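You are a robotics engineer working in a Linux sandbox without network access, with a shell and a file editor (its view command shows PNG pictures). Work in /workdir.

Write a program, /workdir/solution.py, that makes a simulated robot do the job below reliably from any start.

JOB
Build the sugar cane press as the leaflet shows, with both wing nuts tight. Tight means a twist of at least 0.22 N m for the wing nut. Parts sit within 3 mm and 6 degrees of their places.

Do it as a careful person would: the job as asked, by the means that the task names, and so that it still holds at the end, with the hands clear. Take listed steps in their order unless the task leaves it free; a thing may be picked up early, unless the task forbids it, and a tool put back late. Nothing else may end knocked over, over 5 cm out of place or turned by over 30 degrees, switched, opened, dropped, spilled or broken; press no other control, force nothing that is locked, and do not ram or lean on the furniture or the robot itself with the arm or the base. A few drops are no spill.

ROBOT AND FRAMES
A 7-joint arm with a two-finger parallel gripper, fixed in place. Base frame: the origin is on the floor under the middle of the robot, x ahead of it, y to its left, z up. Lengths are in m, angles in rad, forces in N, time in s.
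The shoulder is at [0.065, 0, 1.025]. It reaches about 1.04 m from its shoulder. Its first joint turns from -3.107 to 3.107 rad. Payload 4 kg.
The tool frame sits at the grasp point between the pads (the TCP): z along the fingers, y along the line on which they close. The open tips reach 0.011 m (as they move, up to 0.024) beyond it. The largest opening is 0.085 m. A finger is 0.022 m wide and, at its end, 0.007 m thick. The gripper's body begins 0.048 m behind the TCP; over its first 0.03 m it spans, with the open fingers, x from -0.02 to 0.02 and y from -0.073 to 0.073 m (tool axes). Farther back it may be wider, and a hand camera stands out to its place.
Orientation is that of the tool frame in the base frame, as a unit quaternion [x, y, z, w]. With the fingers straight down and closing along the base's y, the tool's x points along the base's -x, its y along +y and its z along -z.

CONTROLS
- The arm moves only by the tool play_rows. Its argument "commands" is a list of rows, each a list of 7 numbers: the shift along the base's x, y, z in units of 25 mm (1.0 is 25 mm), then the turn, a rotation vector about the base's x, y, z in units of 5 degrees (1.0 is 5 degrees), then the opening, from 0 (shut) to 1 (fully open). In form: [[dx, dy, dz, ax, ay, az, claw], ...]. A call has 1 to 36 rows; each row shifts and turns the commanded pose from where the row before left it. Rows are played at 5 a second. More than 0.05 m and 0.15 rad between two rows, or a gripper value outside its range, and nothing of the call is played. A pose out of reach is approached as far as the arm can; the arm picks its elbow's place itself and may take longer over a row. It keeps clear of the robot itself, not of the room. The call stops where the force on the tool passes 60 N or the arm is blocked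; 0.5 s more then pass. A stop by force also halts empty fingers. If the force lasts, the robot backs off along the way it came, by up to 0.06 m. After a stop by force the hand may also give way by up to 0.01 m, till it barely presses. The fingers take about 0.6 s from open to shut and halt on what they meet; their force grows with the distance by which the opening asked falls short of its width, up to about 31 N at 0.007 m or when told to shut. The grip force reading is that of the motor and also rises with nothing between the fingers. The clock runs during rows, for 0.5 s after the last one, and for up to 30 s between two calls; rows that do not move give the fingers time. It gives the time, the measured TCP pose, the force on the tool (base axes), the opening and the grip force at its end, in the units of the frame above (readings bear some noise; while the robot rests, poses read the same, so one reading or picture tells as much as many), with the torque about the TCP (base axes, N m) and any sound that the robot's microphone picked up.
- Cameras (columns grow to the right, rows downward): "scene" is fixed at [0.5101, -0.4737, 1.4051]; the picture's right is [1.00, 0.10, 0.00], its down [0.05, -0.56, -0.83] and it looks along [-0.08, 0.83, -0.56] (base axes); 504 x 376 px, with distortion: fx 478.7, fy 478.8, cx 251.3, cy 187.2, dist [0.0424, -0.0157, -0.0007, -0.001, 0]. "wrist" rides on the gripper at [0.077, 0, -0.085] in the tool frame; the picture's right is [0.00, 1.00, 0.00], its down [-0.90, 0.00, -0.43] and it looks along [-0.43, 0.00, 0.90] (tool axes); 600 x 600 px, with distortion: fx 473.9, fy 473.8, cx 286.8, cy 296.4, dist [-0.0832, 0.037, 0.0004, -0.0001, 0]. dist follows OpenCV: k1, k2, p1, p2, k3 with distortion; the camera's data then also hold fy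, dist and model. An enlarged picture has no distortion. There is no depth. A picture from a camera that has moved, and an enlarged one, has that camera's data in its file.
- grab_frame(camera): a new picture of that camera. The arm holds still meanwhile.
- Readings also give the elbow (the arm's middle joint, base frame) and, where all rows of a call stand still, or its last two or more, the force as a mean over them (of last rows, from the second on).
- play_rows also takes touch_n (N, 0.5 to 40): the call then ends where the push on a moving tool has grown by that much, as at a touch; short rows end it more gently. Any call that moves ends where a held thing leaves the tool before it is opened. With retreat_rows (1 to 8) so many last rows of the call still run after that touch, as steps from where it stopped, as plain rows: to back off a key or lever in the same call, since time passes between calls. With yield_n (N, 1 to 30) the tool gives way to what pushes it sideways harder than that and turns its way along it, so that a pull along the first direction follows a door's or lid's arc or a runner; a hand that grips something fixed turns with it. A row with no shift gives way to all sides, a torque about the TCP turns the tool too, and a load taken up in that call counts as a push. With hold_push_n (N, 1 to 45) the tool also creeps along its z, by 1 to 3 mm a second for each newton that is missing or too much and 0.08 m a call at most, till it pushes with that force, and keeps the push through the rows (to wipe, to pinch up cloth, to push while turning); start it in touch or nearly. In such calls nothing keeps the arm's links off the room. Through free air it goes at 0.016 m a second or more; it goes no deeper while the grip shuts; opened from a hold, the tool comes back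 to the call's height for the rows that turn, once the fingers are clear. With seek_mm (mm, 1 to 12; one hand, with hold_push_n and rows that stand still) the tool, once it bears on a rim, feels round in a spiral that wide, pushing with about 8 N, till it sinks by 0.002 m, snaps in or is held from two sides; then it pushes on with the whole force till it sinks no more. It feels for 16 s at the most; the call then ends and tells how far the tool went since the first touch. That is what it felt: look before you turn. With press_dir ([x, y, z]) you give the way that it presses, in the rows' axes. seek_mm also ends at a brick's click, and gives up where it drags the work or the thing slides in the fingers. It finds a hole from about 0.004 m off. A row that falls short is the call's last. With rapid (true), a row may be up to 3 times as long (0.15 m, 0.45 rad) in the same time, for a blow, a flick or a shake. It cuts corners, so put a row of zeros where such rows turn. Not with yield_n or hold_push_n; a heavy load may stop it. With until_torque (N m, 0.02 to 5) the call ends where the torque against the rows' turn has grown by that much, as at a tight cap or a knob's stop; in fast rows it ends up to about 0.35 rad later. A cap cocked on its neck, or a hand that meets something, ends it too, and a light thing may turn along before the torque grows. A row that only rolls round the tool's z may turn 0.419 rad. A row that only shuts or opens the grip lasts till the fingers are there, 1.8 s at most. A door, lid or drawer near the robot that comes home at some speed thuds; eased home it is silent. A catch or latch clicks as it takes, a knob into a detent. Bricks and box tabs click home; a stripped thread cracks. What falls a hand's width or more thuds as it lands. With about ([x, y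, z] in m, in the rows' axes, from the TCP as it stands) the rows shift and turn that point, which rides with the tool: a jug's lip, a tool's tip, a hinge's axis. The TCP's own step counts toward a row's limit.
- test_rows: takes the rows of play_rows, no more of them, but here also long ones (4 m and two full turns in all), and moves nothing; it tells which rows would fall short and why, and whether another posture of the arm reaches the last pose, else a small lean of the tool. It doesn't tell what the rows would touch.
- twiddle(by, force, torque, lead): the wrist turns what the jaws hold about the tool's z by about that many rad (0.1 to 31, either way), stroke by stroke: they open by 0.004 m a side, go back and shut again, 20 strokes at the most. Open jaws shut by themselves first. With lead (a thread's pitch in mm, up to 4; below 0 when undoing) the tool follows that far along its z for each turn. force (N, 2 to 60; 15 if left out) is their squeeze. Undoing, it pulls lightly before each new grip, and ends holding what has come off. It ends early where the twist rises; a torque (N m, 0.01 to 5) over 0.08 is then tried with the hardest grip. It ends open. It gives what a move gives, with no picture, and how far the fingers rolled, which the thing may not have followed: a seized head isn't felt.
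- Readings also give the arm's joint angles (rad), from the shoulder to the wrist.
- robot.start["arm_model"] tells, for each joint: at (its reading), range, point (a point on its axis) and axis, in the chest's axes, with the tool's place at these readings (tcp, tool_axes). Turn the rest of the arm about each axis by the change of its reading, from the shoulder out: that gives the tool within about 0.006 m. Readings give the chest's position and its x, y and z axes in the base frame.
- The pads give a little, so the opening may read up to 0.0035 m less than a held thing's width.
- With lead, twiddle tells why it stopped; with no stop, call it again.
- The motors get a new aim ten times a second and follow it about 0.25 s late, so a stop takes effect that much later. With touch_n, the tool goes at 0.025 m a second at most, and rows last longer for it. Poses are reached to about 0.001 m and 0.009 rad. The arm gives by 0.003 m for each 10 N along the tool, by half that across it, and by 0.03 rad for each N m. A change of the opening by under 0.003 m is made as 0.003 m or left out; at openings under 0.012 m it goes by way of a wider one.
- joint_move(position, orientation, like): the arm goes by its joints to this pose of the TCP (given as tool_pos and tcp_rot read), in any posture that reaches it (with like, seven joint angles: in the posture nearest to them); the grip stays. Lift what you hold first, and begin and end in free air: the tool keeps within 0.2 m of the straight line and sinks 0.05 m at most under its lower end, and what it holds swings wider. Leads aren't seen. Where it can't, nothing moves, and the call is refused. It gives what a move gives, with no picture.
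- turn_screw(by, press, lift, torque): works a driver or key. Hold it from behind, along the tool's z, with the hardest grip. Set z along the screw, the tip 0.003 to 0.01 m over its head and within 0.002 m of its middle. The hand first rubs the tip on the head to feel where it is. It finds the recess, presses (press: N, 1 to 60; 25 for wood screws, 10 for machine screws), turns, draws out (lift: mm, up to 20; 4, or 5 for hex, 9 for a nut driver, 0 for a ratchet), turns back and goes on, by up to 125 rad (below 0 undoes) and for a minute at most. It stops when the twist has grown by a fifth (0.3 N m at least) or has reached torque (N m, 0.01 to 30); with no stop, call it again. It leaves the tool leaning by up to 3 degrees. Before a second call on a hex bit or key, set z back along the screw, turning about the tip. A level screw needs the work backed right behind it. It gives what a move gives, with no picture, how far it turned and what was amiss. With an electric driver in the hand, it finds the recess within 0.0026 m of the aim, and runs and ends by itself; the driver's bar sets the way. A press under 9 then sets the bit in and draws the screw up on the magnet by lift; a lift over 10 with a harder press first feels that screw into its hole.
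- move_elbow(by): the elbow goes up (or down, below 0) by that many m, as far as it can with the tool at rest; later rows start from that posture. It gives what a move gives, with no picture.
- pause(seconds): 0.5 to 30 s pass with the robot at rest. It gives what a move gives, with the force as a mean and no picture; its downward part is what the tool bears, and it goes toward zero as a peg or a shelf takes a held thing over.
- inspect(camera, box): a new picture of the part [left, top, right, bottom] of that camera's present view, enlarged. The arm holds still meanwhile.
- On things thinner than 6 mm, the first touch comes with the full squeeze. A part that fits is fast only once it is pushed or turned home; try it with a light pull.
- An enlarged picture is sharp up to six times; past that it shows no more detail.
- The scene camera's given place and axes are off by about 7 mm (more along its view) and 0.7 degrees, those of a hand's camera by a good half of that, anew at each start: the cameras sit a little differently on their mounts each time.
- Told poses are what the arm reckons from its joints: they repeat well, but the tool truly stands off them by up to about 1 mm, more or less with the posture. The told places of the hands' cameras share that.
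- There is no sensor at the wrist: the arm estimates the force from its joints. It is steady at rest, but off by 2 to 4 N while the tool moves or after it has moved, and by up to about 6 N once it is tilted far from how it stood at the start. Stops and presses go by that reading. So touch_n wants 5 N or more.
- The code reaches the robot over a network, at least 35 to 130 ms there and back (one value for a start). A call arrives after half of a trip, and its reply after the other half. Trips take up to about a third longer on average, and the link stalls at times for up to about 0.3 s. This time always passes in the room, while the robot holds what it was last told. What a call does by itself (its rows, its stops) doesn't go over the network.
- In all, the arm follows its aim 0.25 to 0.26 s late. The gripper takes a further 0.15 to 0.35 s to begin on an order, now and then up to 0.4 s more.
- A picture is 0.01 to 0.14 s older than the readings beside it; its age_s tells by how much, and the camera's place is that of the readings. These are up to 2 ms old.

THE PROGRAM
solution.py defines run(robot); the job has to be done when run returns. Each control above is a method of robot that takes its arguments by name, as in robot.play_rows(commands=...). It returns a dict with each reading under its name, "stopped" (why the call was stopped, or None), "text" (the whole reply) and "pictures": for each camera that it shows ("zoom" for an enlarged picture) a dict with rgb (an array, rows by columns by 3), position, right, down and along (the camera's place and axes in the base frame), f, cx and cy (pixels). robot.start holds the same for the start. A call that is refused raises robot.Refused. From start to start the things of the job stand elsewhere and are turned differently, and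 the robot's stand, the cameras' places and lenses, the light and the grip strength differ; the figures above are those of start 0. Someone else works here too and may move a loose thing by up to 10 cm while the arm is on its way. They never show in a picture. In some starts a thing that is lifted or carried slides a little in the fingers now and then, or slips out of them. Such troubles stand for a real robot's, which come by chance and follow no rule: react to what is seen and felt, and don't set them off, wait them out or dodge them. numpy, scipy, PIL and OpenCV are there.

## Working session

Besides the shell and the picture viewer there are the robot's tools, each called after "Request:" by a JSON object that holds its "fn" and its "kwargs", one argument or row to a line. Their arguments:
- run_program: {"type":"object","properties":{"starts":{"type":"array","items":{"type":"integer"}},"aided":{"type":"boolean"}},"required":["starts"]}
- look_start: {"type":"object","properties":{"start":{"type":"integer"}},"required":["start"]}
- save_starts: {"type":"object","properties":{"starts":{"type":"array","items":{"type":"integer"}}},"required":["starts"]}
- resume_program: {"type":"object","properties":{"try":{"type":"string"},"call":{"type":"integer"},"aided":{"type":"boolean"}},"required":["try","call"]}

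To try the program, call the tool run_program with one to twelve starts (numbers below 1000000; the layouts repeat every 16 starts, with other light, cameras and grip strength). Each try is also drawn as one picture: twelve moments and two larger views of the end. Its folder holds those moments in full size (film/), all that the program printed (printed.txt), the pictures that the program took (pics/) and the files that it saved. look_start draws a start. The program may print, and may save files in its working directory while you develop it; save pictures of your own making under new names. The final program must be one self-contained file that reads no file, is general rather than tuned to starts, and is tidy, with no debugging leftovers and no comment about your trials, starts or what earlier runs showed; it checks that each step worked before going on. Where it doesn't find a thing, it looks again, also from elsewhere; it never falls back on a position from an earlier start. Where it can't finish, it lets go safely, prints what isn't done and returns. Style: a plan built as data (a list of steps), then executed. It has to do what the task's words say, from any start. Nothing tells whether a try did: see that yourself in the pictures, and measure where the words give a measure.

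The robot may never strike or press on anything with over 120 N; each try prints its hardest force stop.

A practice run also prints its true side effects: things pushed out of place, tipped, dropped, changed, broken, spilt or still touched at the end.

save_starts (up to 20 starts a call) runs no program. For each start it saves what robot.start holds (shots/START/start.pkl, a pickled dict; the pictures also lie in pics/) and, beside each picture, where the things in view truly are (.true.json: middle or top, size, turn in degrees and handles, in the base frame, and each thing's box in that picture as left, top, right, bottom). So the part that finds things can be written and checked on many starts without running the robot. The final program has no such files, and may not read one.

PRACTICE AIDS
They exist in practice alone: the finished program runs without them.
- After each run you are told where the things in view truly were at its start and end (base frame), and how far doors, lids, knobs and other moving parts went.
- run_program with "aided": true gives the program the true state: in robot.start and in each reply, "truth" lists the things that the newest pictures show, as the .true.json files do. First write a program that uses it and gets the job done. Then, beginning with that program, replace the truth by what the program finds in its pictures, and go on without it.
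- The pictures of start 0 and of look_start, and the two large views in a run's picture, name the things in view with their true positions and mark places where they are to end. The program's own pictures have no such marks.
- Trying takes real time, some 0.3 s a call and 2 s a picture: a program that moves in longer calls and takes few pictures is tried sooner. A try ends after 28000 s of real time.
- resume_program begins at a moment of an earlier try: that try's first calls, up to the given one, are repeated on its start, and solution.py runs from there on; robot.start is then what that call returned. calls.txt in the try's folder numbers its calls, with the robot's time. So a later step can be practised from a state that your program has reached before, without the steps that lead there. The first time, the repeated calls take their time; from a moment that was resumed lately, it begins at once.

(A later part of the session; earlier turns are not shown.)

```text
[1234s c1475]   scan +nut[458, 58, 3]t63m0.29
[1253s c1498]   scan -nut[458, 58, 3]t63m0.29
[1253s c1498] survey {'bar': 1, 'gear': 3, 'nut': 5}
[1261s c1507]   scan +nut[10, 289, -4]t94m0.22
[1267s c1511]   study nut score 0.60 moved 0.2 tilt 91 [192.8  62.9   8.6] yaw -45.1 lean [ 81.3 -40.3]
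To put on the right wing nut: there is no way to take the nut.
[1267s c1511] !! recover
[1286s c1518]    in place: None
[1298s c1532]   scan +nut[-571, -190, 1]t68m0.23
[1306s c1546]   scan -nut[10, 289, -4]t94m0.22
[1329s c1555]    call play_rows stop:  F [ 1.8  1.3 -2.6] gap 85.3 q3 -1.22 ["out of reach, approached as far as the arm can: row 6 (row 6: the arm would meet the robot's body; short by 0.011 m and 0.0 rad)"]
[1329s c1564]   scan -nut[-571, -190, 1]t68m0.23 +nut[-232, -115, 10]t84m0.26
[1329s c1564] survey {'bar': 1, 'gear': 3, 'nut': 6}
[1339s c1573]   scan -nut[-232, -115, 10]t84m0.26
To put on the right wing nut: the nut is not where it was seen.
[1339s c1573] !! recover
[1347s c1579]    placed nut 0.08 fill 0.33 shown 1.00
[1347s c1579]    in place: None
[1368s c1610] survey {'bar': 1, 'gear': 3, 'nut': 5}
[1381s c1621]   study nut score 0.59 moved 0.1 tilt 89 [192.7  63.    8.4] yaw -46.6 lean [ 80.3 -39.4]
To put on the right wing nut: there is no way to take the nut.
[1381s c1621] !! recover
[1398s c1627]    in place: None
[1410s c1640]   scan +nut[-568, -190, 4]t68m0.24
[1441s c1669]   scan -nut[-568, -190, 4]t68m0.24
[1441s c1669] survey {'bar': 1, 'gear': 3, 'nut': 5}
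[1465s c1684]   study nut score 0.60 moved 0.3 tilt 91 [192.9  62.9   8.7] yaw -46.4 lean [ 81.9 -40. ]
To put on the right wing nut: there is no way to take the nut.
Not done: put on the right wing nut; tighten the left wing nut; tighten the right wing nut; fit the back gear; fit the left gear; fit the right gear; fit the turning bar.
[1478s c1685] END pics 1164 real 2486s

start 45: the program ran to its end; ended at 1177 s after 916 calls; force stops 0; side effects: none; picture: runs/041_start45/film.png
truly, at the start (base frame, m): red press base middle [0.553, 0.074, 0.817], turned -4.0 degrees; brass bush middle [0.632, 0.19, 0.762], turned 61.0 degrees; brass bush middle [0.337, 0.169, 0.762], turned -108.0 degrees; fluted roller middle [0.489, 0.343, 0.816], turned 70.0 degrees; iron gear middle [0.454, -0.16, 0.758], turned -169.0 degrees; brass bush middle [0.615, 0.463, 0.753], turned 161.0 degrees; brass bush middle [0.363, 0.415, 0.762], turned -74.0 degrees; fluted roller middle [0.515, 0.281, 0.816], turned 92.0 degrees; iron gear middle [0.407, -0.365, 0.758], turned -58.0 degrees; brass bush middle [0.63, 0.384, 0.762], turned 31.0 degrees; brass bush middle [0.612, 0.247, 0.762], turned 7.0 degrees; fluted roller middle [0.56, 0.22, 0.818], turned -90.0 degrees; iron gear middle [0.404, -0.234, 0.758], turned -25.0 degrees; red top plate middle [0.615, -0.25, 0.766], turned -90.0 degrees; turning bar middle [0.385, 0.02, 0.787], turned -90.0 degrees; wing nut middle [0.678, -0.095, 0.75], turned -39.0 degrees
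truly, at the end (base frame, m): red press base middle [0.553, 0.074, 0.817], turned -4.0 degrees; fluted roller middle [0.584, 0.065, 0.84], turned 8.0 degrees; iron gear middle [0.556, 0.099, 0.882], turned 176.0 degrees; fluted roller middle [0.522, 0.07, 0.84], turned 98.0 degrees; iron gear middle [0.584, 0.065, 0.882], turned -83.0 degrees; fluted roller middle [0.556, 0.099, 0.84], turned -94.0 degrees; iron gear middle [0.523, 0.07, 0.882], turned 97.0 degrees; red top plate middle [0.554, 0.084, 0.862], turned -4.0 degrees; turning bar middle [0.556, 0.099, 0.923], turned -5.0 degrees; wing nut middle [0.462, 0.09, 0.879], turned -33.0 degrees; wing nut middle [0.646, 0.077, 0.879], turned 147.0 degrees; green work board middle [0.5, 0.02, 0.756], turned -90.0 degrees; bar rest middle [0.389, 0.02, 0.762], turned -90.0 degrees; cane press leaflet middle [0.84, 0.262, 0.873], turned -98.0 degrees
.1  0.4]
[1090s c842]    SHORT [-0.7  1.8 -0.3] [-0.2  0.5 -0.6  1.5  0.3  1.2  0.7]
[1090s c843]    load 0.68/0.68 gap 48.1 shift [-0.7 -0.3  0.1] turn [-0.1  0.   0. ]
[1090s c844]    track_base base 0.60 shift [-0.  -0.4 -0. ] turn [0.  0.  0.2]
[1090s c845]    sight_built roller 0.48 shift [ 0.1  0.5 -0. ] turn [ 0.  -0.  -4.1]
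[1095s c847]    guarded9 free left [ 0.9 -0.7  0.3] F [ 0.9 -2.8 -2.6]
[1100s c851]    guarded9 free left [0.8 0.1 2.6] F [ 1.5 -2.2  0.4]
[1104s c855]    placed gear 0.79 fill 0.83 shown 0.85
[1104s c855]    in place: [ 1.5 -0.   0. ] yaw -0.0 lean [0.2 0.1]
[1104s c855] == fit the right gear
[1112s c863]   study gear score 0.80 moved 2.5 tilt 0 [384.2 -92.2   0. ] yaw -148.3 lean [0.1 0.1]
[1112s c863]   plan w48.1 play 6.0 lean 0 up None 0.2s
[1115s c865]    pick gear 0.78 shift [-0.8 -0.3  0. ] turn [0.1 0.4 0. ]
[1118s c867]    guarded8 free left [-0.4  0.2 -1. ] F [ 0.  -2.3 -0.2]
[1122s c871]    load 0.62/0.63 gap 48.1 shift [ 0.5  1.  -0.3] turn [-0.  -0.1  0.1]
[1127s c873]    load 0.56/0.56 gap 48.1 shift [0.5 0.4 0.1] turn [ 0.1  0.  -0. ]
[1127s c874]    track_base base 0.59 shift [-0.   0.2  0. ] turn [-0.   0.  -0.1]
[1127s c875]    sight_built roller 0.42 shift [-0.2  0.3 -0. ] turn [ 0.  -0.  -6.5]
[1133s c877]    guarded9 free left [-0.2 -0.   0.3] F [ 0.2 -2.1 -2.7]
[1138s c881]    guarded9 free left [ 0.  -0.7  2.5] F [ 1.8 -1.6 -0.4]
[1142s c885]    placed gear 0.80 fill 0.67 shown 0.88
[1142s c885]    in place: [ 0.6 -1.4 -0. ] yaw 90.1 lean [0. 0.]
[1142s c885] == fit the turning bar
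[1149s c893]   study bar score 0.60 moved 0.7 tilt 0 [   0.  -114.7    1.4] yaw 0.0 lean [-0.4 -0.2]
[1149s c893]   plan w18.0 play 6.0 lean 0 up None 0.0s
[1153s c895]    pick bar 0.71 shift [0.1 0.2 0. ] turn [ 0.9 -1.6 -0.1]
[1155s c897]    guarded8 free left [-0.2 -0.2  0.5] F [ 1.4 -1.  -1.1]
[1159s c901]    load 0.21/0.21 gap 18.1 shift [0. 0. 0.] turn [-0.5  0.5 -0.6]
[1163s c903]    load 0.15/0.20 gap 18.1 shift [0.5 0.7 0.4] turn [ 0.3 -3.6  0.3]
[1163s c904]    track_base base 0.53 shift [-0.3  0.1 -0. ] turn [-0. -0.  0.]
[1163s c905]    sight_built gear 0.68 shift [ 0.3  0.2 -0. ] turn [ 0.   0.  -0.7]
[1168s c907]    guarded9 free left [-0.1  0.   0.4] F [ 2.  -1.2 -3.7]
[1172s c911]    guarded9 free left [ 0.1 -0.1  3.2] F [ 0.2 -1.4 -0.7]
[1176s c915]    placed bar 0.74 fill 0.72 shown 0.59
[1176s c915]    in place: [ 1.2 -0.8  0. ] yaw -0.5 lean [0.2 1. ]
The press is built.
[1177s c916] END pics 367 real 1837s

start 46: the program ran to its end; ended at 1175 s after 886 calls; force stops 0; side effects: none; picture: runs/041_start46/film.png
truly, at the start (base frame, m): red press base middle [0.485, -0.08, 0.817], turned -90.0 degrees; brass bush middle [0.335, 0.257, 0.762], turned 176.0 degrees; brass bush middle [0.592, 0.025, 0.762], turned 108.0 degrees; fluted roller middle [0.293, 0.108, 0.816], turned -160.0 degrees; iron gear middle [0.474, -0.297, 0.758], turned -90.0 degrees; brass bush middle [0.426, 0.4, 0.75], turned -137.0 degrees; brass bush middle [0.29, 0.201, 0.762], turned 125.0 degrees; fluted roller middle [0.423, 0.292, 0.816], turned -168.0 degrees; iron gear middle [0.432, -0.36, 0.758], turned 87.0 degrees; brass bush middle [0.556, 0.197, 0.762], turned 99.0 degrees; brass bush middle [0.51, 0.275, 0.762], turned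 -90.0 degrees; fluted roller middle [0.606, 0.112, 0.816], turned 136.0 degrees; iron gear middle [0.329, -0.291, 0.758], turned 7.0 degrees; red top plate middle [0.565, -0.35, 0.766], turned -90.0 degrees; turning bar middle [0.335, -0.08, 0.787], turned -90.0 degrees; wing nut middle [0.32, -0.364, 0.76], turned -50.0 degrees
truly, at the end (base frame, m): red press base middle [0.485, -0.08, 0.817], turned -90.0 degrees; fluted roller middle [0.48, -0.049, 0.84], turned -168.0 degrees; iron gear middle [0.511, -0.08, 0.882], turned -91.0 degrees; fluted roller middle [0.479, -0.111, 0.84], turned 101.0 degrees; iron gear middle [0.479, -0.111, 0.882], turned -169.0 degrees; iron gear middle [0.48, -0.049, 0.882], turned 11.0 degrees; red top plate middle [0.495, -0.079, 0.862], turned -91.0 degrees; turning bar middle [0.51, -0.081, 0.923], turned -89.0 degrees; wing nut middle [0.495, 0.012, 0.879], turned -115.0 degrees; wing nut middle [0.495, -0.172, 0.879], turned -112.0 degrees; green work board middle [0.45, -0.08, 0.756], turned -90.0 degrees; bar rest middle [0.339, -0.08, 0.762], turned -90.0 degrees
k_base base 0.60 shift [-0.1  0.  -0. ] turn [ 0. -0.  0.]
[1064s c794]    sight_built roller 0.39 shift [-0.2  0.1 -0. ] turn [-0.  -0.  -3.5]
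[1068s c796]    guarded9 free left [-0.2 -0.1  0.9] F [ 2.3 -0.2 -0.1]
[1074s c800]    guarded9 free left [ 0.6 -0.5  2.9] F [2.5 1.  2.1]
[1077s c804]    placed gear 0.73 fill 0.83 shown 0.85
[1077s c804]    in place: [ 0.6  0.6 -0. ] yaw 0.0 lean [-0.1 -0. ]
[1077s c804] == fit the right gear
[1084s c810]   study gear score 0.68 moved 0.9 tilt 0 [279.3 -17.5   0. ] yaw 86.6 lean [0. 0.]
[1084s c810]   plan w48.1 play 6.0 lean 0 up None 0.2s
[1087s c812]    pick gear 0.68 shift [-0.6 -0.2  0. ] turn [ 0.3  0.3 -0. ]
[1089s c814]    guarded8 free left [-0.1  0.2  0. ] F [ 1.3  0.4 -0.8]
[1093s c818]    load 0.53/0.53 gap 47.9 shift [ 0.3  0.1 -0.5] turn [-0.   0.1  0.1]
[1098s c820]    load 0.60/0.60 gap 47.9 shift [ 0.5  0.5 -0.2] turn [ 0.1 -0.  -0.1]
[1098s c821]    track_base base 0.54 shift [ 0.2 -0.4 -0. ] turn [-0.   0.  -0.1]
[1098s c822]    sight_built roller 0.37 shift [ 0.5 -0.2 -0. ] turn [0.  0.  3.1]
[1102s c824]    guarded9 free left [ 0.  -0.1  0.8] F [ 3.   1.2 -2.2]
[1107s c828]    guarded9 free left [0.2 0.1 2.5] F [ 2.2 -0.4  1. ]
[1111s c832]    placed gear 0.78 fill 0.82 shown 0.87
[1111s c832]    in place: [ 0.3 -0.5  0. ] yaw -180.0 lean [-0.3 -0.1]
[1111s c832] == fit the turning bar
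To fit the turning bar: no bar is in sight.
[1111s c832] !! recover
[1117s c838]    in place: None
[1121s c840]   scan +bar[2, -116, 31]t0m0.54
[1136s c855] survey {'bar': 1}
[1149s c864]   study bar score 0.66 moved 6.6 tilt 0 [  -0.4 -114.6    1.6] yaw 179.8 lean [-0.4  0.2]
[1149s c864]   plan w18.0 play 6.0 lean 0 up None 0.0s
[1153s c866]    pick bar 0.67 shift [0.5 1.2 0. ] turn [ 0.1  1.  -0. ]
[1156s c868]    guarded8 free left [ 0.2 -0.4 -0.7] F [1.8 0.2 2. ]
[1159s c872]    load 0.28/0.27 gap 17.8 shift [-0.1  0.9  0.3] turn [-0.4 -0.6 -0. ]
[1162s c874]    load 0.26/0.26 gap 17.8 shift [-0.  -0.1  0.3] turn [ 0.1 -0.5 -0.1]
[1162s c875]    track_base base 0.58 shift [ 1. -0. -0.] turn [-0.  -0.   0.4]
[1162s c876]    sight_built gear 0.74 shift [-0.2  0.4  0. ] turn [-0.   0.  -1.5]
[1166s c878]    guarded9 free left [ 0.4  0.1 -0.2] F [ 2.4 -0.6 -0.2]
[1170s c881]    guarded9 free left [-0.5 -0.2  3.2] F [ 3.3  0.8 -0.7]
[1173s c885]    placed bar 0.72 fill 0.68 shown 0.58
[1173s c885]    in place: [-0.4 -1.4  0. ] yaw -179.8 lean [-0.6 -0.3]
The press is built.
[1175s c886] END pics 311 real 1611s

start 47: the program ran to its end; ended at 1147 s after 966 calls; force stops 0; side effects: none; picture: runs/041_start47/film.png
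truly, at the start (base frame, m): red press base middle [0.366, 0.39, 0.817], turned -45.0 degrees; brass bush middle [0.153, 0.602, 0.762], turned -134.0 degrees; brass bush middle [0.002, 0.499, 0.762], turned -8.0 degrees; fluted roller middle [0.077, 0.529, 0.773], turned 42.0 degrees; iron gear middle [0.424, 0.499, 0.758], turned -50.0 degrees; brass bush middle [0.15, 0.301, 0.753], turned 11.0 degrees; brass bush middle [0.12, 0.716, 0.762], turned -168.0 degrees; fluted roller middle [0.052, 0.617, 0.816], turned -19.0 degrees; iron gear middle [0.504, 0.423, 0.758], turned -60.0 degrees; brass bush middle [0.208, 0.68, 0.762], turned 11.0 degrees; brass bush middle [0.134, 0.66, 0.762], turned -45.0 degrees; fluted roller middle [0.279, 0.64, 0.816], turned 103.0 degrees; iron gear middle [0.521, 0.13, 0.758], turned -101.0 degrees; red top plate middle [0.612, 0.254, 0.766], turned -45.0 degrees; turning bar middle [0.211, 0.458, 0.787], turned 42.0 degrees; wing nut middle [0.682, 0.082, 0.751], turned -103.0 degrees
truly, at the end (base frame, m): red press base middle [0.366, 0.39, 0.817], turned -45.0 degrees; fluted roller middle [0.384, 0.363, 0.84], turned -34.0 degrees; iron gear middle [0.386, 0.408, 0.882], turned -45.0 degrees; fluted roller middle [0.34, 0.408, 0.84], turned -34.0 degrees; iron gear middle [0.341, 0.407, 0.882], turned -124.0 degrees; iron gear middle [0.385, 0.363, 0.882], turned -34.0 degrees; red top plate middle [0.373, 0.397, 0.862], turned -45.0 degrees; turning bar middle [0.386, 0.408, 0.923], turned 134.0 degrees; wing nut middle [0.308, 0.462, 0.879], turned -68.0 degrees; wing nut middle [0.437, 0.331, 0.879], turned 111.0 degrees; green work board middle [0.341, 0.365, 0.756], turned -45.0 degrees; bar rest middle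 [0.262, 0.287, 0.762], turned -45.0 degrees; cane press leaflet middle [0.412, 0.753, 0.873], turned -53.0 degrees
2]    load 0.64/0.64 gap 48.1 shift [ 0.4  0.3 -0.5] turn [ 0.  -0.2 -0. ]
[1058s c884]    load 0.61/0.61 gap 48.1 shift [-0.4 -1.2 -0.1] turn [ 0.1  0.2 -0.1]
[1058s c885]    track_base base 0.51 shift [-0.5  0.1 -0. ] turn [-0.  -0.   0.1]
[1058s c886]    sight_built roller 0.47 shift [-0.2  0.4 -0. ] turn [-0.   0.   5.2]
[1062s c888]    guarded9 free left [0.1 0.6 0.8] F [ 0.8  0.  -0.1]
[1067s c892]    guarded9 free left [0.4 0.3 2.9] F [ 0.8 -0.6  1.1]
[1071s c896]    placed gear 0.76 fill 0.83 shown 0.89
[1071s c896]    in place: [0.6 0.  0. ] yaw 90.0 lean [-0.3 -0.2]
[1071s c896] == fit the right gear
[1081s c907]   study gear score 0.46 moved 1.7 tilt 0 [293.  -37.2   0.1] yaw 34.3 lean [-0.2 -0.3]
[1081s c907]   plan w48.1 play 6.0 lean 0 up None 0.4s
[1084s c909]    pick gear 0.74 shift [-0.  -0.4  0. ] turn [ 0.1  0.3 -0.1]
[1087s c911]    guarded8 free left [ 0.4  0.1 -0.2] F [-0.4 -2.2  0.9]
[1092s c915]    load 0.49/0.49 gap 48.1 shift [ 0.3 -0.4 -0.4] turn [-0.  -0.2  0.1]
[1095s c917]    load 0.51/0.51 gap 48.1 shift [ 0.2  0.2 -0.3] turn [ 0.1 -0.1  0.1]
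[1095s c918]    track_base base 0.59 shift [ 1.3 -0.  -0. ] turn [ 0.  -0.  -0.1]
[1095s c919]    sight_built roller 0.50 shift [-0.3 -0.1  0. ] turn [-0.  -0.  -1.7]
[1100s c921]    guarded9 free left [-0.3  0.  -0.1] F [-1.4  0.4 -0.5]
[1105s c925]    guarded9 free left [0.1 0.7 2.7] F [ 0.2 -0.2  0.3]
[1108s c929]    placed gear 0.76 fill 0.81 shown 0.90
[1108s c929]    in place: [0.9 0.2 0. ] yaw 90.0 lean [-0.1 -0.4]
[1108s c929] == fit the turning bar
[1120s c943]   study bar score 0.59 moved 4.2 tilt 1 [-156.4  -26.     2.9] yaw 87.0 lean [ 0.2 -0.6]
[1120s c943]   plan w18.0 play 6.0 lean 1 up None 0.0s
[1123s c945]    pick bar 0.72 shift [ 0.   0.3 -0. ] turn [ 0.6  0.8 -0. ]
[1126s c947]    guarded8 free left [0.1 0.2 0.1] F [ 0.  -0.7 -0.3]
[1129s c951]    load 0.36/0.39 gap 18.1 shift [-0.   0.4  0.6] turn [-0.1 -0.3  0.1]
[1134s c953]    load 0.28/0.29 gap 18.1 shift [0.1 0.2 0.5] turn [ 0.1 -0.2  0.1]
[1134s c954]    track_base base 0.65 shift [-0.3  0.4 -0. ] turn [-0.  -0.   0.1]
[1134s c955]    sight_built gear 0.77 shift [ 0.2 -0.4  0. ] turn [-0.  -0.  -0.1]
[1138s c957]    guarded9 free left [-0.3 -0.4  0. ] F [-1.7  1.8  0.5]
[1142s c961]    guarded9 free left [0.4 0.3 3.9] F [-4.2 -1.   0.9]
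[1146s c965]    placed bar 0.62 fill 0.72 shown 0.65
[1146s c965]    in place: [0.7 1.3 0. ] yaw 179.9 lean [ 0.4 -0.1]
The press is built.
[1147s c966] END pics 425 real 1789s

start 35: the program ran to its end; ended at 1082 s after 842 calls; force stops 0; side effects: none; picture: runs/041_start35/film.png
truly, at the start (base frame, m): red press base middle [0.4, 0.357, 0.817], turned -45.0 degrees; brass bush middle [-0.002, 0.525, 0.762], turned -54.0 degrees; brass bush middle [0.077, 0.588, 0.762], turned -28.0 degrees; fluted roller middle [0.171, 0.569, 0.816], turned -12.0 degrees; iron gear middle [0.664, 0.025, 0.758], turned -129.0 degrees; brass bush middle [0.104, 0.644, 0.762], turned 134.0 degrees; brass bush middle [0.103, 0.534, 0.762], turned 117.0 degrees; fluted roller middle [0.422, 0.515, 0.816], turned 125.0 degrees; iron gear middle [0.416, 0.072, 0.758], turned 167.0 degrees; brass bush middle [0.25, 0.559, 0.762], turned -49.0 degrees; brass bush middle [0.201, 0.655, 0.762], turned -148.0 degrees; fluted roller middle [0.327, 0.556, 0.816], turned -155.0 degrees; iron gear middle [0.538, 0.054, 0.758], turned 68.0 degrees; red top plate middle [0.647, 0.223, 0.766], turned -45.0 degrees; turning bar middle [0.293, 0.251, 0.787], turned -45.0 degrees; wing nut middle [0.567, 0.374, 0.76], turned 37.0 degrees
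truly, at the end (base frame, m): red press base middle [0.4, 0.358, 0.817], turned -45.0 degrees; fluted roller middle [0.418, 0.332, 0.84], turned -32.0 degrees; iron gear middle [0.375, 0.376, 0.882], turned -123.0 degrees; iron gear middle [0.419, 0.376, 0.882], turned -137.0 degrees; fluted roller middle [0.375, 0.376, 0.84], turned 147.0 degrees; iron gear middle [0.418, 0.331, 0.882], turned 147.0 degrees; red top plate middle [0.407, 0.365, 0.862], turned -45.0 degrees; turning bar middle [0.419, 0.376, 0.923], turned -45.0 degrees; wing nut middle [0.472, 0.299, 0.879], turned 119.0 degrees; wing nut middle [0.342, 0.43, 0.879], turned -65.0 degrees; green work board middle [0.375, 0.333, 0.756], turned -45.0 degrees; bar rest middle [0.296, 0.254, 0.762], turned -45.0 degrees
 c768]    load 0.55/0.55 gap 48.1 shift [ 0.5 -0.7 -1.2] turn [ 0.2 -0.3 -0. ]
[998s c770]    load 0.55/0.55 gap 48.1 shift [0.3 0.5 0.2] turn [-0.1 -0.  -0.1]
[998s c771]    track_base base 0.60 shift [ 0.2 -0.1 -0. ] turn [0.  0.  0.1]
[998s c772]    sight_built roller 0.30 shift [0.  0.4 0. ] turn [-0.  -0.  -2.2]
[1002s c774]    guarded9 free left [-0.3  0.3  0.5] F [0.5 1.6 1.2]
[1007s c778]    guarded9 free left [ 0.4 -0.1  2.9] F [-0.4  1.1  0.6]
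[1011s c782]    placed gear 0.71 fill 0.84 shown 0.86
[1011s c782]    in place: [-0.   0.8  0. ] yaw 90.7 lean [-0.1  0.1]
[1011s c782] == fit the right gear
[1018s c789]   study gear score 0.73 moved 2.7 tilt 0 [311.7 -81.3   0.1] yaw -66.6 lean [-0.  -0.2]
[1018s c789]   plan w48.1 play 6.0 lean 0 up None 0.3s
[1021s c791]    pick gear 0.67 shift [-0.1  0.5  0. ] turn [ 0.2  0.4 -0. ]
[1024s c793]    guarded8 free left [-0.1 -0.2  0. ] F [ 0.2  0.6 -0.6]
[1028s c797]    load 0.52/0.52 gap 48.1 shift [-0.3 -0.7 -1.5] turn [ 0.1 -0.  -0. ]
[1032s c799]    load 0.42/0.43 gap 48.1 shift [ 0.8  0.9 -0.1] turn [-0.1  0.2  0.1]
[1032s c800]    track_base base 0.59 shift [0.2 0.6 0. ] turn [ 0.  -0.  -0.1]
[1032s c801]    sight_built roller 0.59 shift [ 0.4 -0.3  0. ] turn [ 0.  -0.   4.2]
[1036s c803]    guarded9 free left [-0.3  0.2  0.7] F [-0.6  1.1  0.3]
[1041s c807]    guarded9 free left [-0.1 -0.9  3.3] F [0.2 3.2 0.2]
[1045s c811]    placed gear 0.76 fill 0.82 shown 0.90
[1045s c811]    in place: [-0.2 -1.2  0. ] yaw 0.8 lean [-0.1 -0.1]
[1045s c811] == fit the turning bar
[1054s c819]   study bar score 0.64 moved 0.2 tilt 0 [  -0.7 -115.1    1.4] yaw 180.0 lean [-0.3  0. ]
[1054s c819]   plan w18.0 play 6.0 lean 0 up None 0.0s
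[1059s c821]    pick bar 0.71 shift [-0.   0.1  0. ] turn [ 0.5 -1.   0. ]
[1062s c823]    guarded8 free left [-0.2  0.5  0.8] F [0.8 0.3 0.3]
[1065s c827]    load 0.23/0.29 gap 18.1 shift [-0.2  0.6  0.4] turn [-1.7  1.5  0.5]
[1068s c829]    load 0.27/0.17 gap 18.1 shift [ 0.  -0.4  0.1] turn [ 0.4 -0.5 -0.2]
[1068s c830]    track_base base 0.71 shift [-0.6  0.1  0. ] turn [ 0.  0. -0.]
[1068s c831]    sight_built gear 0.73 shift [ 0.3 -0.   0. ] turn [-0.  -0.  -1.4]
[1073s c833]    guarded9 free left [ 0.1 -0.1 -0.8] F [0.8 1.2 0.2]
[1077s c837]    guarded9 free left [-0.   0.1  2.9] F [0.9 1.3 1.7]
[1080s c841]    placed bar 0.72 fill 0.72 shown 0.59
[1080s c841]    in place: [-0.2  0.6  0. ] yaw -179.7 lean [ 0.5 -0.4]
The press is built.
[1082s c842] END pics 333 real 1668s
```

```bash
cd /workdir && for d in runs/041_*; do echo "#### $d"; grep -E "^To |SEEK|Stopping|leant|out of reach|left the tool|blocked|Traceback" $d/printed.txt | cut -c1-200 | sed -E 's/stop: +F.*q3/q3/' | uniq | head -24; done
```

```text
#### runs/041_start35
To put on the left wing nut: the nut is not in the fingers.
[784s c638]    call play_rows stop: stopped in row 11: the held thing left the tool; the commanded pose is now the measured on F [-1.1 -0.4 -1.1] gap 30.0 q3 0.80 
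[931s c716]    call play_rows stop: stopped in row 10: the held thing left the tool; the commanded pose is now the measured on F [-0.6  2.2 -2. ] gap 30.0 q3 0.52 
#### runs/041_start37
To fit the turning bar: the fingers met something beside the bar.
[1336s c1010]    call play_rows stop: stopped in row 3: the held thing left the tool; the commanded pose is now the measured one F [ 1.4  0.8 -0.5] gap 0.0 q3 -0.03 
To fit the turning bar: the bar is not in the fingers.
#### runs/041_start38
[426s c364]    call play_rows stop: stopped in row 11: the held thing left the tool; the commanded pose is now the measured on F [ 0.9  1.1 -0.7] gap 0.0 q3 -0.14 ['heard: thud']
To fit the upper left bush: the bush is not in the fingers.
To put on the left wing nut: there is no way to take the nut.
To put on the left wing nut: what looked like a nut is none.
To put on the right wing nut: what looked like a nut is none.
[1133s c848]    call play_rows stop: stopped in row 11: the held thing left the tool; the commanded pose is now the measured on F [0.8 0.7 0.7] gap 23.1 q3 0.71 
[1269s c956]    call play_rows stop: stopped in row 3: the held thing left the tool; the commanded pose is now the measured one F [-0.5  0.9 -1.6] gap 0.0 q3 -0.19 
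To fit the turning bar: the bar is not in the fingers.
#### runs/041_start39
[337s c334]    call play_rows stop: stopped in row 3: the held thing left the tool; the commanded pose is now the measured one F [-0.3 -0.2 -0.9] gap 0.0 q3 0.39 
To fit the left roller: the roller is not in the fingers.
[671s c667]    call play_rows stop: stopped in row 3: the held thing left the tool; the commanded pose is now the measured one F [-0.7  0.5 -1. ] gap 18.7 q3 -0.14 
To fit the upper left bush: the bush is not in the fingers.
[785s c757]    SEEK [  0.3   0.6 -12.1]
[810s c777]    call play_rows stop: stopped in row 6: the held thing left the tool; the commanded pose is now the measured one F [-0.8  0.3 -0.2] gap 0.0 q3 0.09 ['heard: thud']
To fit the upper right bush: the bush is not in the fingers.
[910s c877]    call play_rows stop: stopped in row 6: the held thing left the tool; the commanded pose is now the measured one F [-1.5  1.1 -1. ] gap 0.0 q3 0.06 ['heard: thud']
To fit the upper right bush: the bush is not in the fingers.
[1130s c1068]    call play_rows stop: stopped in row 20: the held thing left the tool; the commanded pose is now the measured on F [-0.7 -2.4  0.6] gap 0.0 q3 0.15 
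To put on the right wing nut: the nut is not in the fingers.
[1427s c1299]    call play_rows stop: stopped in row 3: the held thing left the tool; the commanded pose is now the measured one F [ 0.7 -0.4  0.7] gap 26.0 q3 -0.56 
[1576s c1378]    call play_rows stop: stopped in row 11: the held thing left the tool; the commanded pose is now the measured on F [-0.4  1.3  0. ] gap 22.9 q3 0.63 
[1609s c1406]    call play_rows stop: stopped in row 4: the held thing left the tool; the commanded pose is now the measured one F [ 0.1 -1.  -1.1] gap 1.1 q3 -0.13 
To fit the back gear: the gear is not in the fingers.
[1798s c1594]    SEEK [ -0.6  -2.3 -15.8]
#### runs/041_start40
To fit the right roller: no roller is in sight.
To put on the left wing nut: the nut is not in the fingers.
To put on the right wing nut: the nut is not in the fingers.
[861s c702]    call play_rows q3 -0.86 ['out of reach, approached as far as the arm can: row 2 (row 2: joint 6 at its end (1 is at the shoulder); short by 0.006 m an
#### runs/041_start41
To fit the back roller: the roller won't stand upright.
#### runs/041_start42
To fit the upper back bush: the bush is not where it was seen.
#### runs/041_start43
[141s c189]    call play_rows q3 -1.32 ["out of reach, approached as far as the arm can: row 2 (row 2: the arm would meet the robot's body; short by 0.01 m and 0.035 ra
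[145s c201]    call play_rows q3 -1.33 ["out of reach, approached as far as the arm can: row 4 (row 4: the arm would meet the robot's body; short by 0.013 m and 0.122 r
[147s c203]    call play_rows q3 -1.00 ["out of reach, approached as far as the arm can: row 5 (row 5: the arm would meet the robot's body; short by 0.006 m and 0.052 r
To fit the lower left bush: the bush sits badly in the fingers.
To fit the lower right bush: the bush sits badly in the fingers.
To fit the back roller: the roller won't stand upright.
To fit the left roller: the roller is not where it was seen.
To fit the right roller: the roller is not where it was seen.
#### runs/041_start44
To fit the right roller: no roller is in sight.
To put on the left wing nut: what looked like a nut is none.
To put on the right wing nut: there is no way to take the nut.
To put on the right wing nut: what looked like a nut is none.
To put on the right wing nut: there is no way to take the nut.
[1329s c1555]    call play_rows q3 -1.22 ["out of reach, approached as far as the arm can: row 6 (row 6: the arm would meet the robot's body; short by 0.011 m and 0.
To put on the right wing nut: the nut is not where it was seen.
To put on the right wing nut: there is no way to take the nut.
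#### runs/041_start45
[330s c302]    SEEK [-3.2 -0.2 -2.1]
[349s c304]    SEEK [-0.1 -3.1 -1.2]
To put on the right wing nut: the nut is not where it was seen.
[1016s c783]    call play_rows stop: stopped in row 3: the held thing left the tool; the commanded pose is now the measured one F [ 1.6 -2.  -2.6] gap 30.8 q3 0.17 
#### runs/041_start46
To fit the upper left bush: the bush is not where it was seen.
To fit the turning bar: no bar is in sight.
#### runs/041_start47
[262s c260]    call play_rows q3 0.42 ['out of reach, approached as far as the arm can: row 11 (row 11: joint 6 at its end (1 is at the shoulder); short by 0.031 m a
To fit the top plate: the fingers met something beside the plate.
To fit the upper right bush: what looked like a bush is none.
[848s c741]    call play_rows stop: stopped in row 11: the held thing left the tool; the commanded pose is now the measured on F [ 0.3 -0.3  0.8] gap 33.6 q3 0.78 
[989s c819]    call play_rows stop: stopped in row 11: the held thing left the tool; the commanded pose is now the measured on F [-0.4 -0.5  0.2] gap 30.0 q3 0.80 
```

```bash
cd /workdir && ls && wc -l src/* && cat src/00_head.py src/10_geometry.py src/20_shapes.py
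```

```text
dev
pics
runs
shots
solution.py
src
src_v0
src_v1
src_v2
start0
   13 src/00_head.py
  247 src/10_geometry.py
   81 src/20_shapes.py
  189 src/30_vision.py
  140 src/40_arm.py
  100 src/50_bench.py
  233 src/55_grips.py
  472 src/60_scout.py
  169 src/70_handler.py
  274 src/80_builder.py
 1918 total
"""Builds the sugar cane press as its leaflet shows."""
from collections import Counter
from contextlib import contextmanager, suppress
from functools import cached_property, lru_cache
from heapq import heapify, heappop, heappush
from itertools import product
from typing import NamedTuple

import cv2
import numpy as np
from scipy.optimize import least_squares
from scipy.spatial.transform import Rotation

# ---------------------------------------------------------------- geometry
MM = 0.001
DEG = np.pi / 180
EYE = np.eye(3)
UP = EYE[2]
DOWN = np.diag([-1.0, 1.0, -1.0])
inv = np.linalg.inv
norm = np.linalg.norm


def rot(vector):
    return cv2.Rodrigues(np.array(vector, float))[0]


def rx(angle):
    return rot([angle, 0, 0])


def ry(angle):
    return rot([0, angle, 0])


def rz(angle):
    return rot([0, 0, angle])


def rotvec(R):
    return Rotation.from_matrix(R[:3, :3]).as_rotvec()


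def pose(t=(0, 0, 0), R=EYE):
    T = np.eye(4)
    T[:3, :3], T[:3, 3] = R, t
    return T


def apply(T, points):
    return np.asarray(points, float) @ T[:3, :3].T + T[:3, 3]


def apply_each(poses, points):
    return points @ poses[:, :3, :3].transpose(0, 2, 1) + poses[:, None, :3, 3]


def shifted(T, by):
    return pose(T[:3, 3] + by, T[:3, :3])


def turned(T, R, about):
    return pose(R @ (T[:3, 3] - about) + about, R @ T[:3, :3])


def unit(v):
    return v / np.maximum(norm(v, axis=-1, keepdims=True), 1e-12)


def wrap(angle, period=2 * np.pi):
    return (angle + period / 2) % period - period / 2


def yaw_of(T):
    return np.arctan2(T[1, 0] - T[0, 1], T[0, 0] + T[1, 1])


def tilt_of(T):
    return np.arccos(np.clip(T[2, 2], -1, 1))


def between(a, b):
    return np.arccos(np.clip(a @ b, -1, 1))


def swing(a, b, most=np.pi):
    """The shortest rotation that takes direction a to direction b, or toward it by that much at most."""
    return rot(unit(np.cross(a, b)) * min(between(a, b), most))


def circle(r, x=0.0, y=0.0, n=40):
    a = np.arange(n) * 2 * np.pi / n
    return np.c_[x + r * np.cos(a), y + r * np.sin(a)]


def rect(w, h, x=0.0, y=0.0):
    return np.array([[-w, -h], [w, -h], [w, h], [-w, h]]) / 2 + [x, y]


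def along_loop(loop, step):
    """Points about a step apart on a closed line, and the line's direction at each."""
    ends = np.roll(loop, -1, 0)
    counts = np.maximum(1, np.round(norm(ends - loop, axis=1) / step + 0.0137)).astype(int)
    side = np.repeat(np.arange(len(loop)), counts)
    share = np.concatenate([(np.arange(n) + 0.5) / n for n in counts])[:, None]
    return loop[side] + share * (ends - loop)[side], unit(ends - loop)[side]


class Solid:
    """A body made from a flat figure. Given in mm, kept in m."""

    def __init__(self, loops, low, high, frame):
        self.loops = [np.array(loop, float) * MM for loop in loops]
        self.low, self.high = np.array(low) * MM, np.array(high) * MM
        self.frame = pose(frame[:3, 3] * MM, frame[:3, :3])
        self.into = inv(self.frame)

    @cached_property
    def field(self):
        corner = self.loops[0].min(0)
        cell = max(np.ptp(self.loops[0], axis=0).max() / 400, 0.08 * MM)
        corner = corner - 30 * cell
        size = ((self.loops[0].max(0) - corner) / cell).astype(int) + 30
        mask = np.zeros(size[::-1], np.uint8)
        cv2.fillPoly(mask, [np.round((p - corner) / cell * 16).astype(np.int32) for p in self.loops], 1, shift=4)
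        signed = cv2.distanceTransform(1 - mask, cv2.DIST_L2, 5) - cv2.distanceTransform(mask, cv2.DIST_L2, 5)
        return corner, cell, size, (signed + mask * 1.5) * cell

    def flat_distance(self, u, v):
        corner, cell, size, signed = self.field
        u, v = (u - corner[0]) / cell + 0.5, (v - corner[1]) / cell + 0.5
        i, j = np.clip(u, 0, size[0] - 1), np.clip(v, 0, size[1] - 1)
        inner = signed[j.astype(int), i.astype(int)]
        return np.maximum(inner, 0.7 * inner) + cell * np.hypot(u - i, v - j)

    def hides(self, points, eye):
        """Which of the points are out of sight of the eye because of this body."""
        p = apply(self.into, points)
        ray = unit(apply(self.into, eye) - p)
        ray[np.abs(ray) < 1e-9] = 1e-9
        a, b = (self.low - p) / ray, (self.high - p) / ray
        enter, leave = np.maximum(np.minimum(a, b).max(1), 0.4 * MM), np.maximum(a, b).min(1)
        hidden = leave > enter
        if hidden.any():
            t = enter[hidden, None] + (leave - enter)[hidden, None] * np.linspace(0.1, 0.99, 14) ** 1.7
            hidden[hidden] = self.distance(p[hidden, None] + t[..., None] * ray[hidden, None]).min(1) < -0.1 * MM
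        return hidden


class Slab(Solid):
    """An outline with holes, drawn out along z."""

    def __init__(self, outline, z0, z1, holes=(), frame=pose()):
        outline = np.array(outline, float)
        super().__init__([outline, *holes], [*outline.min(0), z0], [*outline.max(0), z1], frame)

    def distance(self, p):
        side = self.flat_distance(p[..., 0], p[..., 1])
        end = np.maximum(self.low[2] - p[..., 2], p[..., 2] - self.high[2])
        return np.where((side > 0) & (end > 0), np.hypot(side, end), np.maximum(side, end))

    def edges(self, step):
        z0, z1 = self.low[2], self.high[2]
        n = max(1, round((z1 - z0) / step + 0.0137))
        for loop in self.loops:
            p, t = along_loop(loop, step)
            for z in (z0, z1):
                yield np.c_[p, np.full(len(p), z)], np.c_[t, np.zeros(len(p))]
            if len(loop) < 16:
                z = z0 + (np.arange(n) + 0.5) / n * (z1 - z0)
                yield np.c_[np.repeat(loop, n, 0), np.tile(z, len(loop))], np.tile(UP, (n * len(loop), 1))

    def limbs(self, eye, step):
        return []


class Lathe(Solid):
    """A profile of (radius, z) points, spun about z."""

    def __init__(self, profile, frame=pose()):
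        self.profile = np.array(profile, float)
        r, z = self.profile.T
        figure = np.c_[np.where(r == 0, -3, r), z]
        super().__init__([figure], [-r.max(), -r.max(), z.min()], [r.max(), r.max(), z.max()], frame)
        self.profile *= MM

    def distance(self, p):
        return self.flat_distance(np.hypot(p[..., 0], p[..., 1]), p[..., 2])

    def edges(self, step):
        for r, z in self.profile[self.profile[:, 0] > 0]:
            c = circle(1, n=max(16, round(2 * np.pi * r / step)))
            yield np.c_[c * r, np.full(len(c), z)], np.c_[-c[:, 1], c[:, 0], np.zeros(len(c))]

    def limbs(self, eye, step):
        """The outlines of the round sides, which shift with the eye."""
        for (r0, z0), (r1, z1) in zip(self.profile, self.profile[1:]):
            if r0 == r1 and z1 > z0 and norm(eye[:2]) > 1.5 * r0:
                n = max(2, round((z1 - z0) / step + 0.0137))
                z = z0 + (np.arange(n) + 0.5) / n * (z1 - z0)
                for side in (1, -1):
                    a = np.arctan2(eye[1], eye[0]) + side * np.arccos(r0 / norm(eye[:2]))
                    yield np.c_[np.full(n, r0 * np.cos(a)), np.full(n, r0 * np.sin(a)), z], np.tile(UP, (n, 1))


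def box(x0, x1, y0, y1, z0, z1):
    return Slab(rect(x1 - x0, y1 - y0, (x0 + x1) / 2, (y0 + y1) / 2), z0, z1)


class Shape:
    """Solids that make up one rigid part."""

    def __init__(self, solids, step, folds=1):
        self.solids, self.step, self.folds = solids, step * MM, folds
        self.points, self.tangents = self.gather(lambda s: s.edges(self.step))
        self.low, self.high = self.points.min(0), self.points.max(0)
        self.middle = (self.low + self.high) / 2
        self.radius = norm(self.points - self.middle, axis=1).max()

    def gather(self, lines_of):
        lines = [(apply(s.frame, p), t @ s.frame[:3, :3].T) for s in self.solids for p, t in lines_of(s)]
        return [np.concatenate([np.zeros((0, 3))] + [line[k] for line in lines]) for k in (0, 1)]

    def lines(self, eye):
        p, t = self.gather(lambda s: s.limbs(apply(s.into, eye), self.step))
        return np.r_[self.points, p], np.r_[self.tangents, t]

    def distance(self, points):
        return np.min([s.distance(apply(s.into, points)) for s in self.solids], 0)

    def hides(self, points, eye):
        hidden = np.zeros(len(points), bool)
        for s in self.solids:
            hidden[~hidden] = s.hides(points[~hidden], eye)
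        return hidden


class Thing:
    """A shape at a place."""

    def __init__(self, kind, T, shape=None):
        self.kind, self.T, self.shape = kind, T, shape or SHAPES[kind]
        self.score, self.merit = 0.0, 1.0

    @property
    def middle(self):
        return apply(self.T, self.shape.middle)

    @property
    def points(self):
        return apply(self.T, self.shape.points)

    def distance(self, points):
        return self.shape.distance(apply(inv(self.T), points))

    def hides(self, points, eye):
        into = inv(self.T)
        return self.shape.hides(apply(into, points), apply(into, eye))


# ---------------------------------------------------------------- the kit and the hand (mm)
KING, LEFT, RIGHT = (0, 15.55), (-31.11, -15.55), (31.11, -15.55)
AXLES, STUDS = (KING, LEFT, RIGHT), ((-92, 0), (92, 0))


def gear_outline():
    angles = (np.arange(16)[:, None] * 22.5 + [-7.7, -2.45, 2.45, 7.7]).ravel() * DEG
    return np.tile([19, 24.35, 24.35, 19], 16)[:, None] * np.c_[np.cos(angles), np.sin(angles)]


def plate_outline():
    half = [(106, 15), (52, 15), (52, 34), (-52, 34), (-52, 15), (-106, 15)]
    return half + [(-x, -y) for x, y in half]


def peg(x, y, *profile):
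    return Lathe([(0, profile[0][1]), *profile, (0, profile[-1][1])], pose([x, y, 0]))


WING = [(7.1, 2.3), (12, 4), (19, 14), (17.9, 21.6), (12, 21.6), (6.6, 11.9)]
BORES = [circle(10.8, *at) for at in AXLES]
SHAPES = {
    "base": Shape([box(-125, 125, -62, 62, 0, 7.9), Slab(rect(223.4, 111.8), 7.9, 32.4, [rect(131.8, 100)]),
                   Slab(rect(131.8, 100), 7.9, 28.6, BORES), box(-11, 11, -82, -56, 24, 31)]
                  + [peg(*at, (9.5, 32.4), (9.5, 99.2), (3.9, 99.5), (3.9, 124.5), (3, 125.7)) for at in STUDS], 3),
    "bush": Shape([Lathe([(7.3, 0), (9.2, 0), (10.4, 1.2), (10.4, 11.6), (15, 11.6), (15, 19.6), (8.85, 19.6),
                          (7.3, 18.1)])], 1.5, 0),
    "roller": Shape([peg(0, 0, (5.5, 0), (7, 1.5), (7, 18.2), (20.5, 18.2), (20.5, 77.9), (7, 77.9), (7, 98.8)),
                     Slab(rect(9.4, 9.4), 99.8, 127.7)], 2, 4),
    "plate": Shape([Slab(plate_outline(), 0, 12, BORES + [circle(4.63, *at, 20) for at in STUDS])], 3),
    "nut": Shape([Lathe([(4.3, 0), (8.45, 0), (8.45, 11.9), (4.3, 11.9)])]
                 + [Slab(WING, -1.65, 1.65, frame=pose(R=rz(a) @ rx(np.pi / 2))) for a in (0, np.pi)], 1.2, 2),
    "gear": Shape([Slab(gear_outline(), 0, 12, [rect(10.23, 10.23)])], 1.5, 4),
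    "bar": Shape([box(-124, 124, -8.8, 8.8, 20, 30), peg(0, 0, (13, 0), (13, 20))]
                 + [peg(x, 0, (10.9, 30), (10.9, 65), (6, 70)) for x in (-113, 113)], 3, 2),
    "board": Shape([box(-430, 430, -170, 170, -12, 0)], 8, 2),
    "leaflet": Shape([Slab(rect(420, 304, 0, 152), -3, 0, frame=pose(R=rx(61 * DEG))), box(-210, 210, 8, 175, 0, 2)], 8),
    "holders": Shape([Slab(rect(32.4, 192, -200, -20), 0, 20, [circle(7.4, -200, y, 20) for y in (-100, -20, 60)]),
                      box(-86, -74, -131, -99, 0, 20), box(74, 86, -131, -99, 0, 20), box(-74, 74, -99, -91, 0, 8),
                      box(190, 350, 101, 129, 0, 8)], 4),
}


def fingertip(gap):
    """How far the tips reach beyond the TCP at this opening."""
    return np.interp(gap, [0.013, 0.030, 0.047, 0.068, 0.085], [0.0243, 0.0237, 0.022, 0.0173, 0.011])


def hand_boxes(gap):
    """The hand in the tool frame, as boxes: four for the fingers, two for their links, then the knuckles and the rest."""
    g, tip = gap / 2 / MM, fingertip(gap) / MM
    right = [(-11, 11, g, g + 7.5, tip - 38, tip), (-8, 8, g + 7.5, g + 14, tip - 40, tip - 7),
             (-14, 14, g, g + 31, tip - 60, tip - 39)]
    pairs = [b for x0, x1, y0, y1, z0, z1 in right for b in ((x0, x1, y0, y1, z0, z1), (x0, x1, -y1, -y0, z0, z1))]
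    return pairs + [(-20, 20, -73, 73, -106, tip - 59), (-56, -32, -16, 16, -124, -87), (66, 100, -20, 20, -140, -87),
                    (30, 79, -45, 45, -172, -140), (-42, 42, -42, 42, -350, -106)]


@lru_cache(None)
def hand_shape(gap_mm):
    """What the fingers hide from the hand camera."""
    return Shape([box(*(np.array(b) + [-1, 1, -0.3, 0.3, -1, 1])) for b in hand_boxes(gap_mm * MM)[:6]], 50)


@lru_cache(None)
def hand_points(gap_mm, coarse=1):
    """Points on the hand's skin, and the room that each one needs."""
    points, room = [], []
    for n, limits in enumerate(hand_boxes(gap_mm * MM)):
        step = coarse * (4.5 if n < 4 else 9 if n < 6 else 16)
        axes = [np.linspace(a, b, int((b - a) / step) + 2) for a, b in np.reshape(limits, (3, 2))]
        grid = np.stack(np.meshgrid(*axes, indexing="ij"), -1)
        if n == 6:
            grid[..., 1] *= np.interp(limits[5] - grid[..., 2], [0, 30], [31 + gap_mm / 2, 66 + gap_mm / 12]) / 73
        skin = np.ones(grid.shape[:3], bool)
        skin[1:-1, 1:-1, 1:-1] = False
        points.append(grid[skin] * MM)
        room.append(np.full(skin.sum(), 0 if n < 4 else 3 * MM if n < 6 else 7 * MM))
    return np.concatenate(points), np.concatenate(room)
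```

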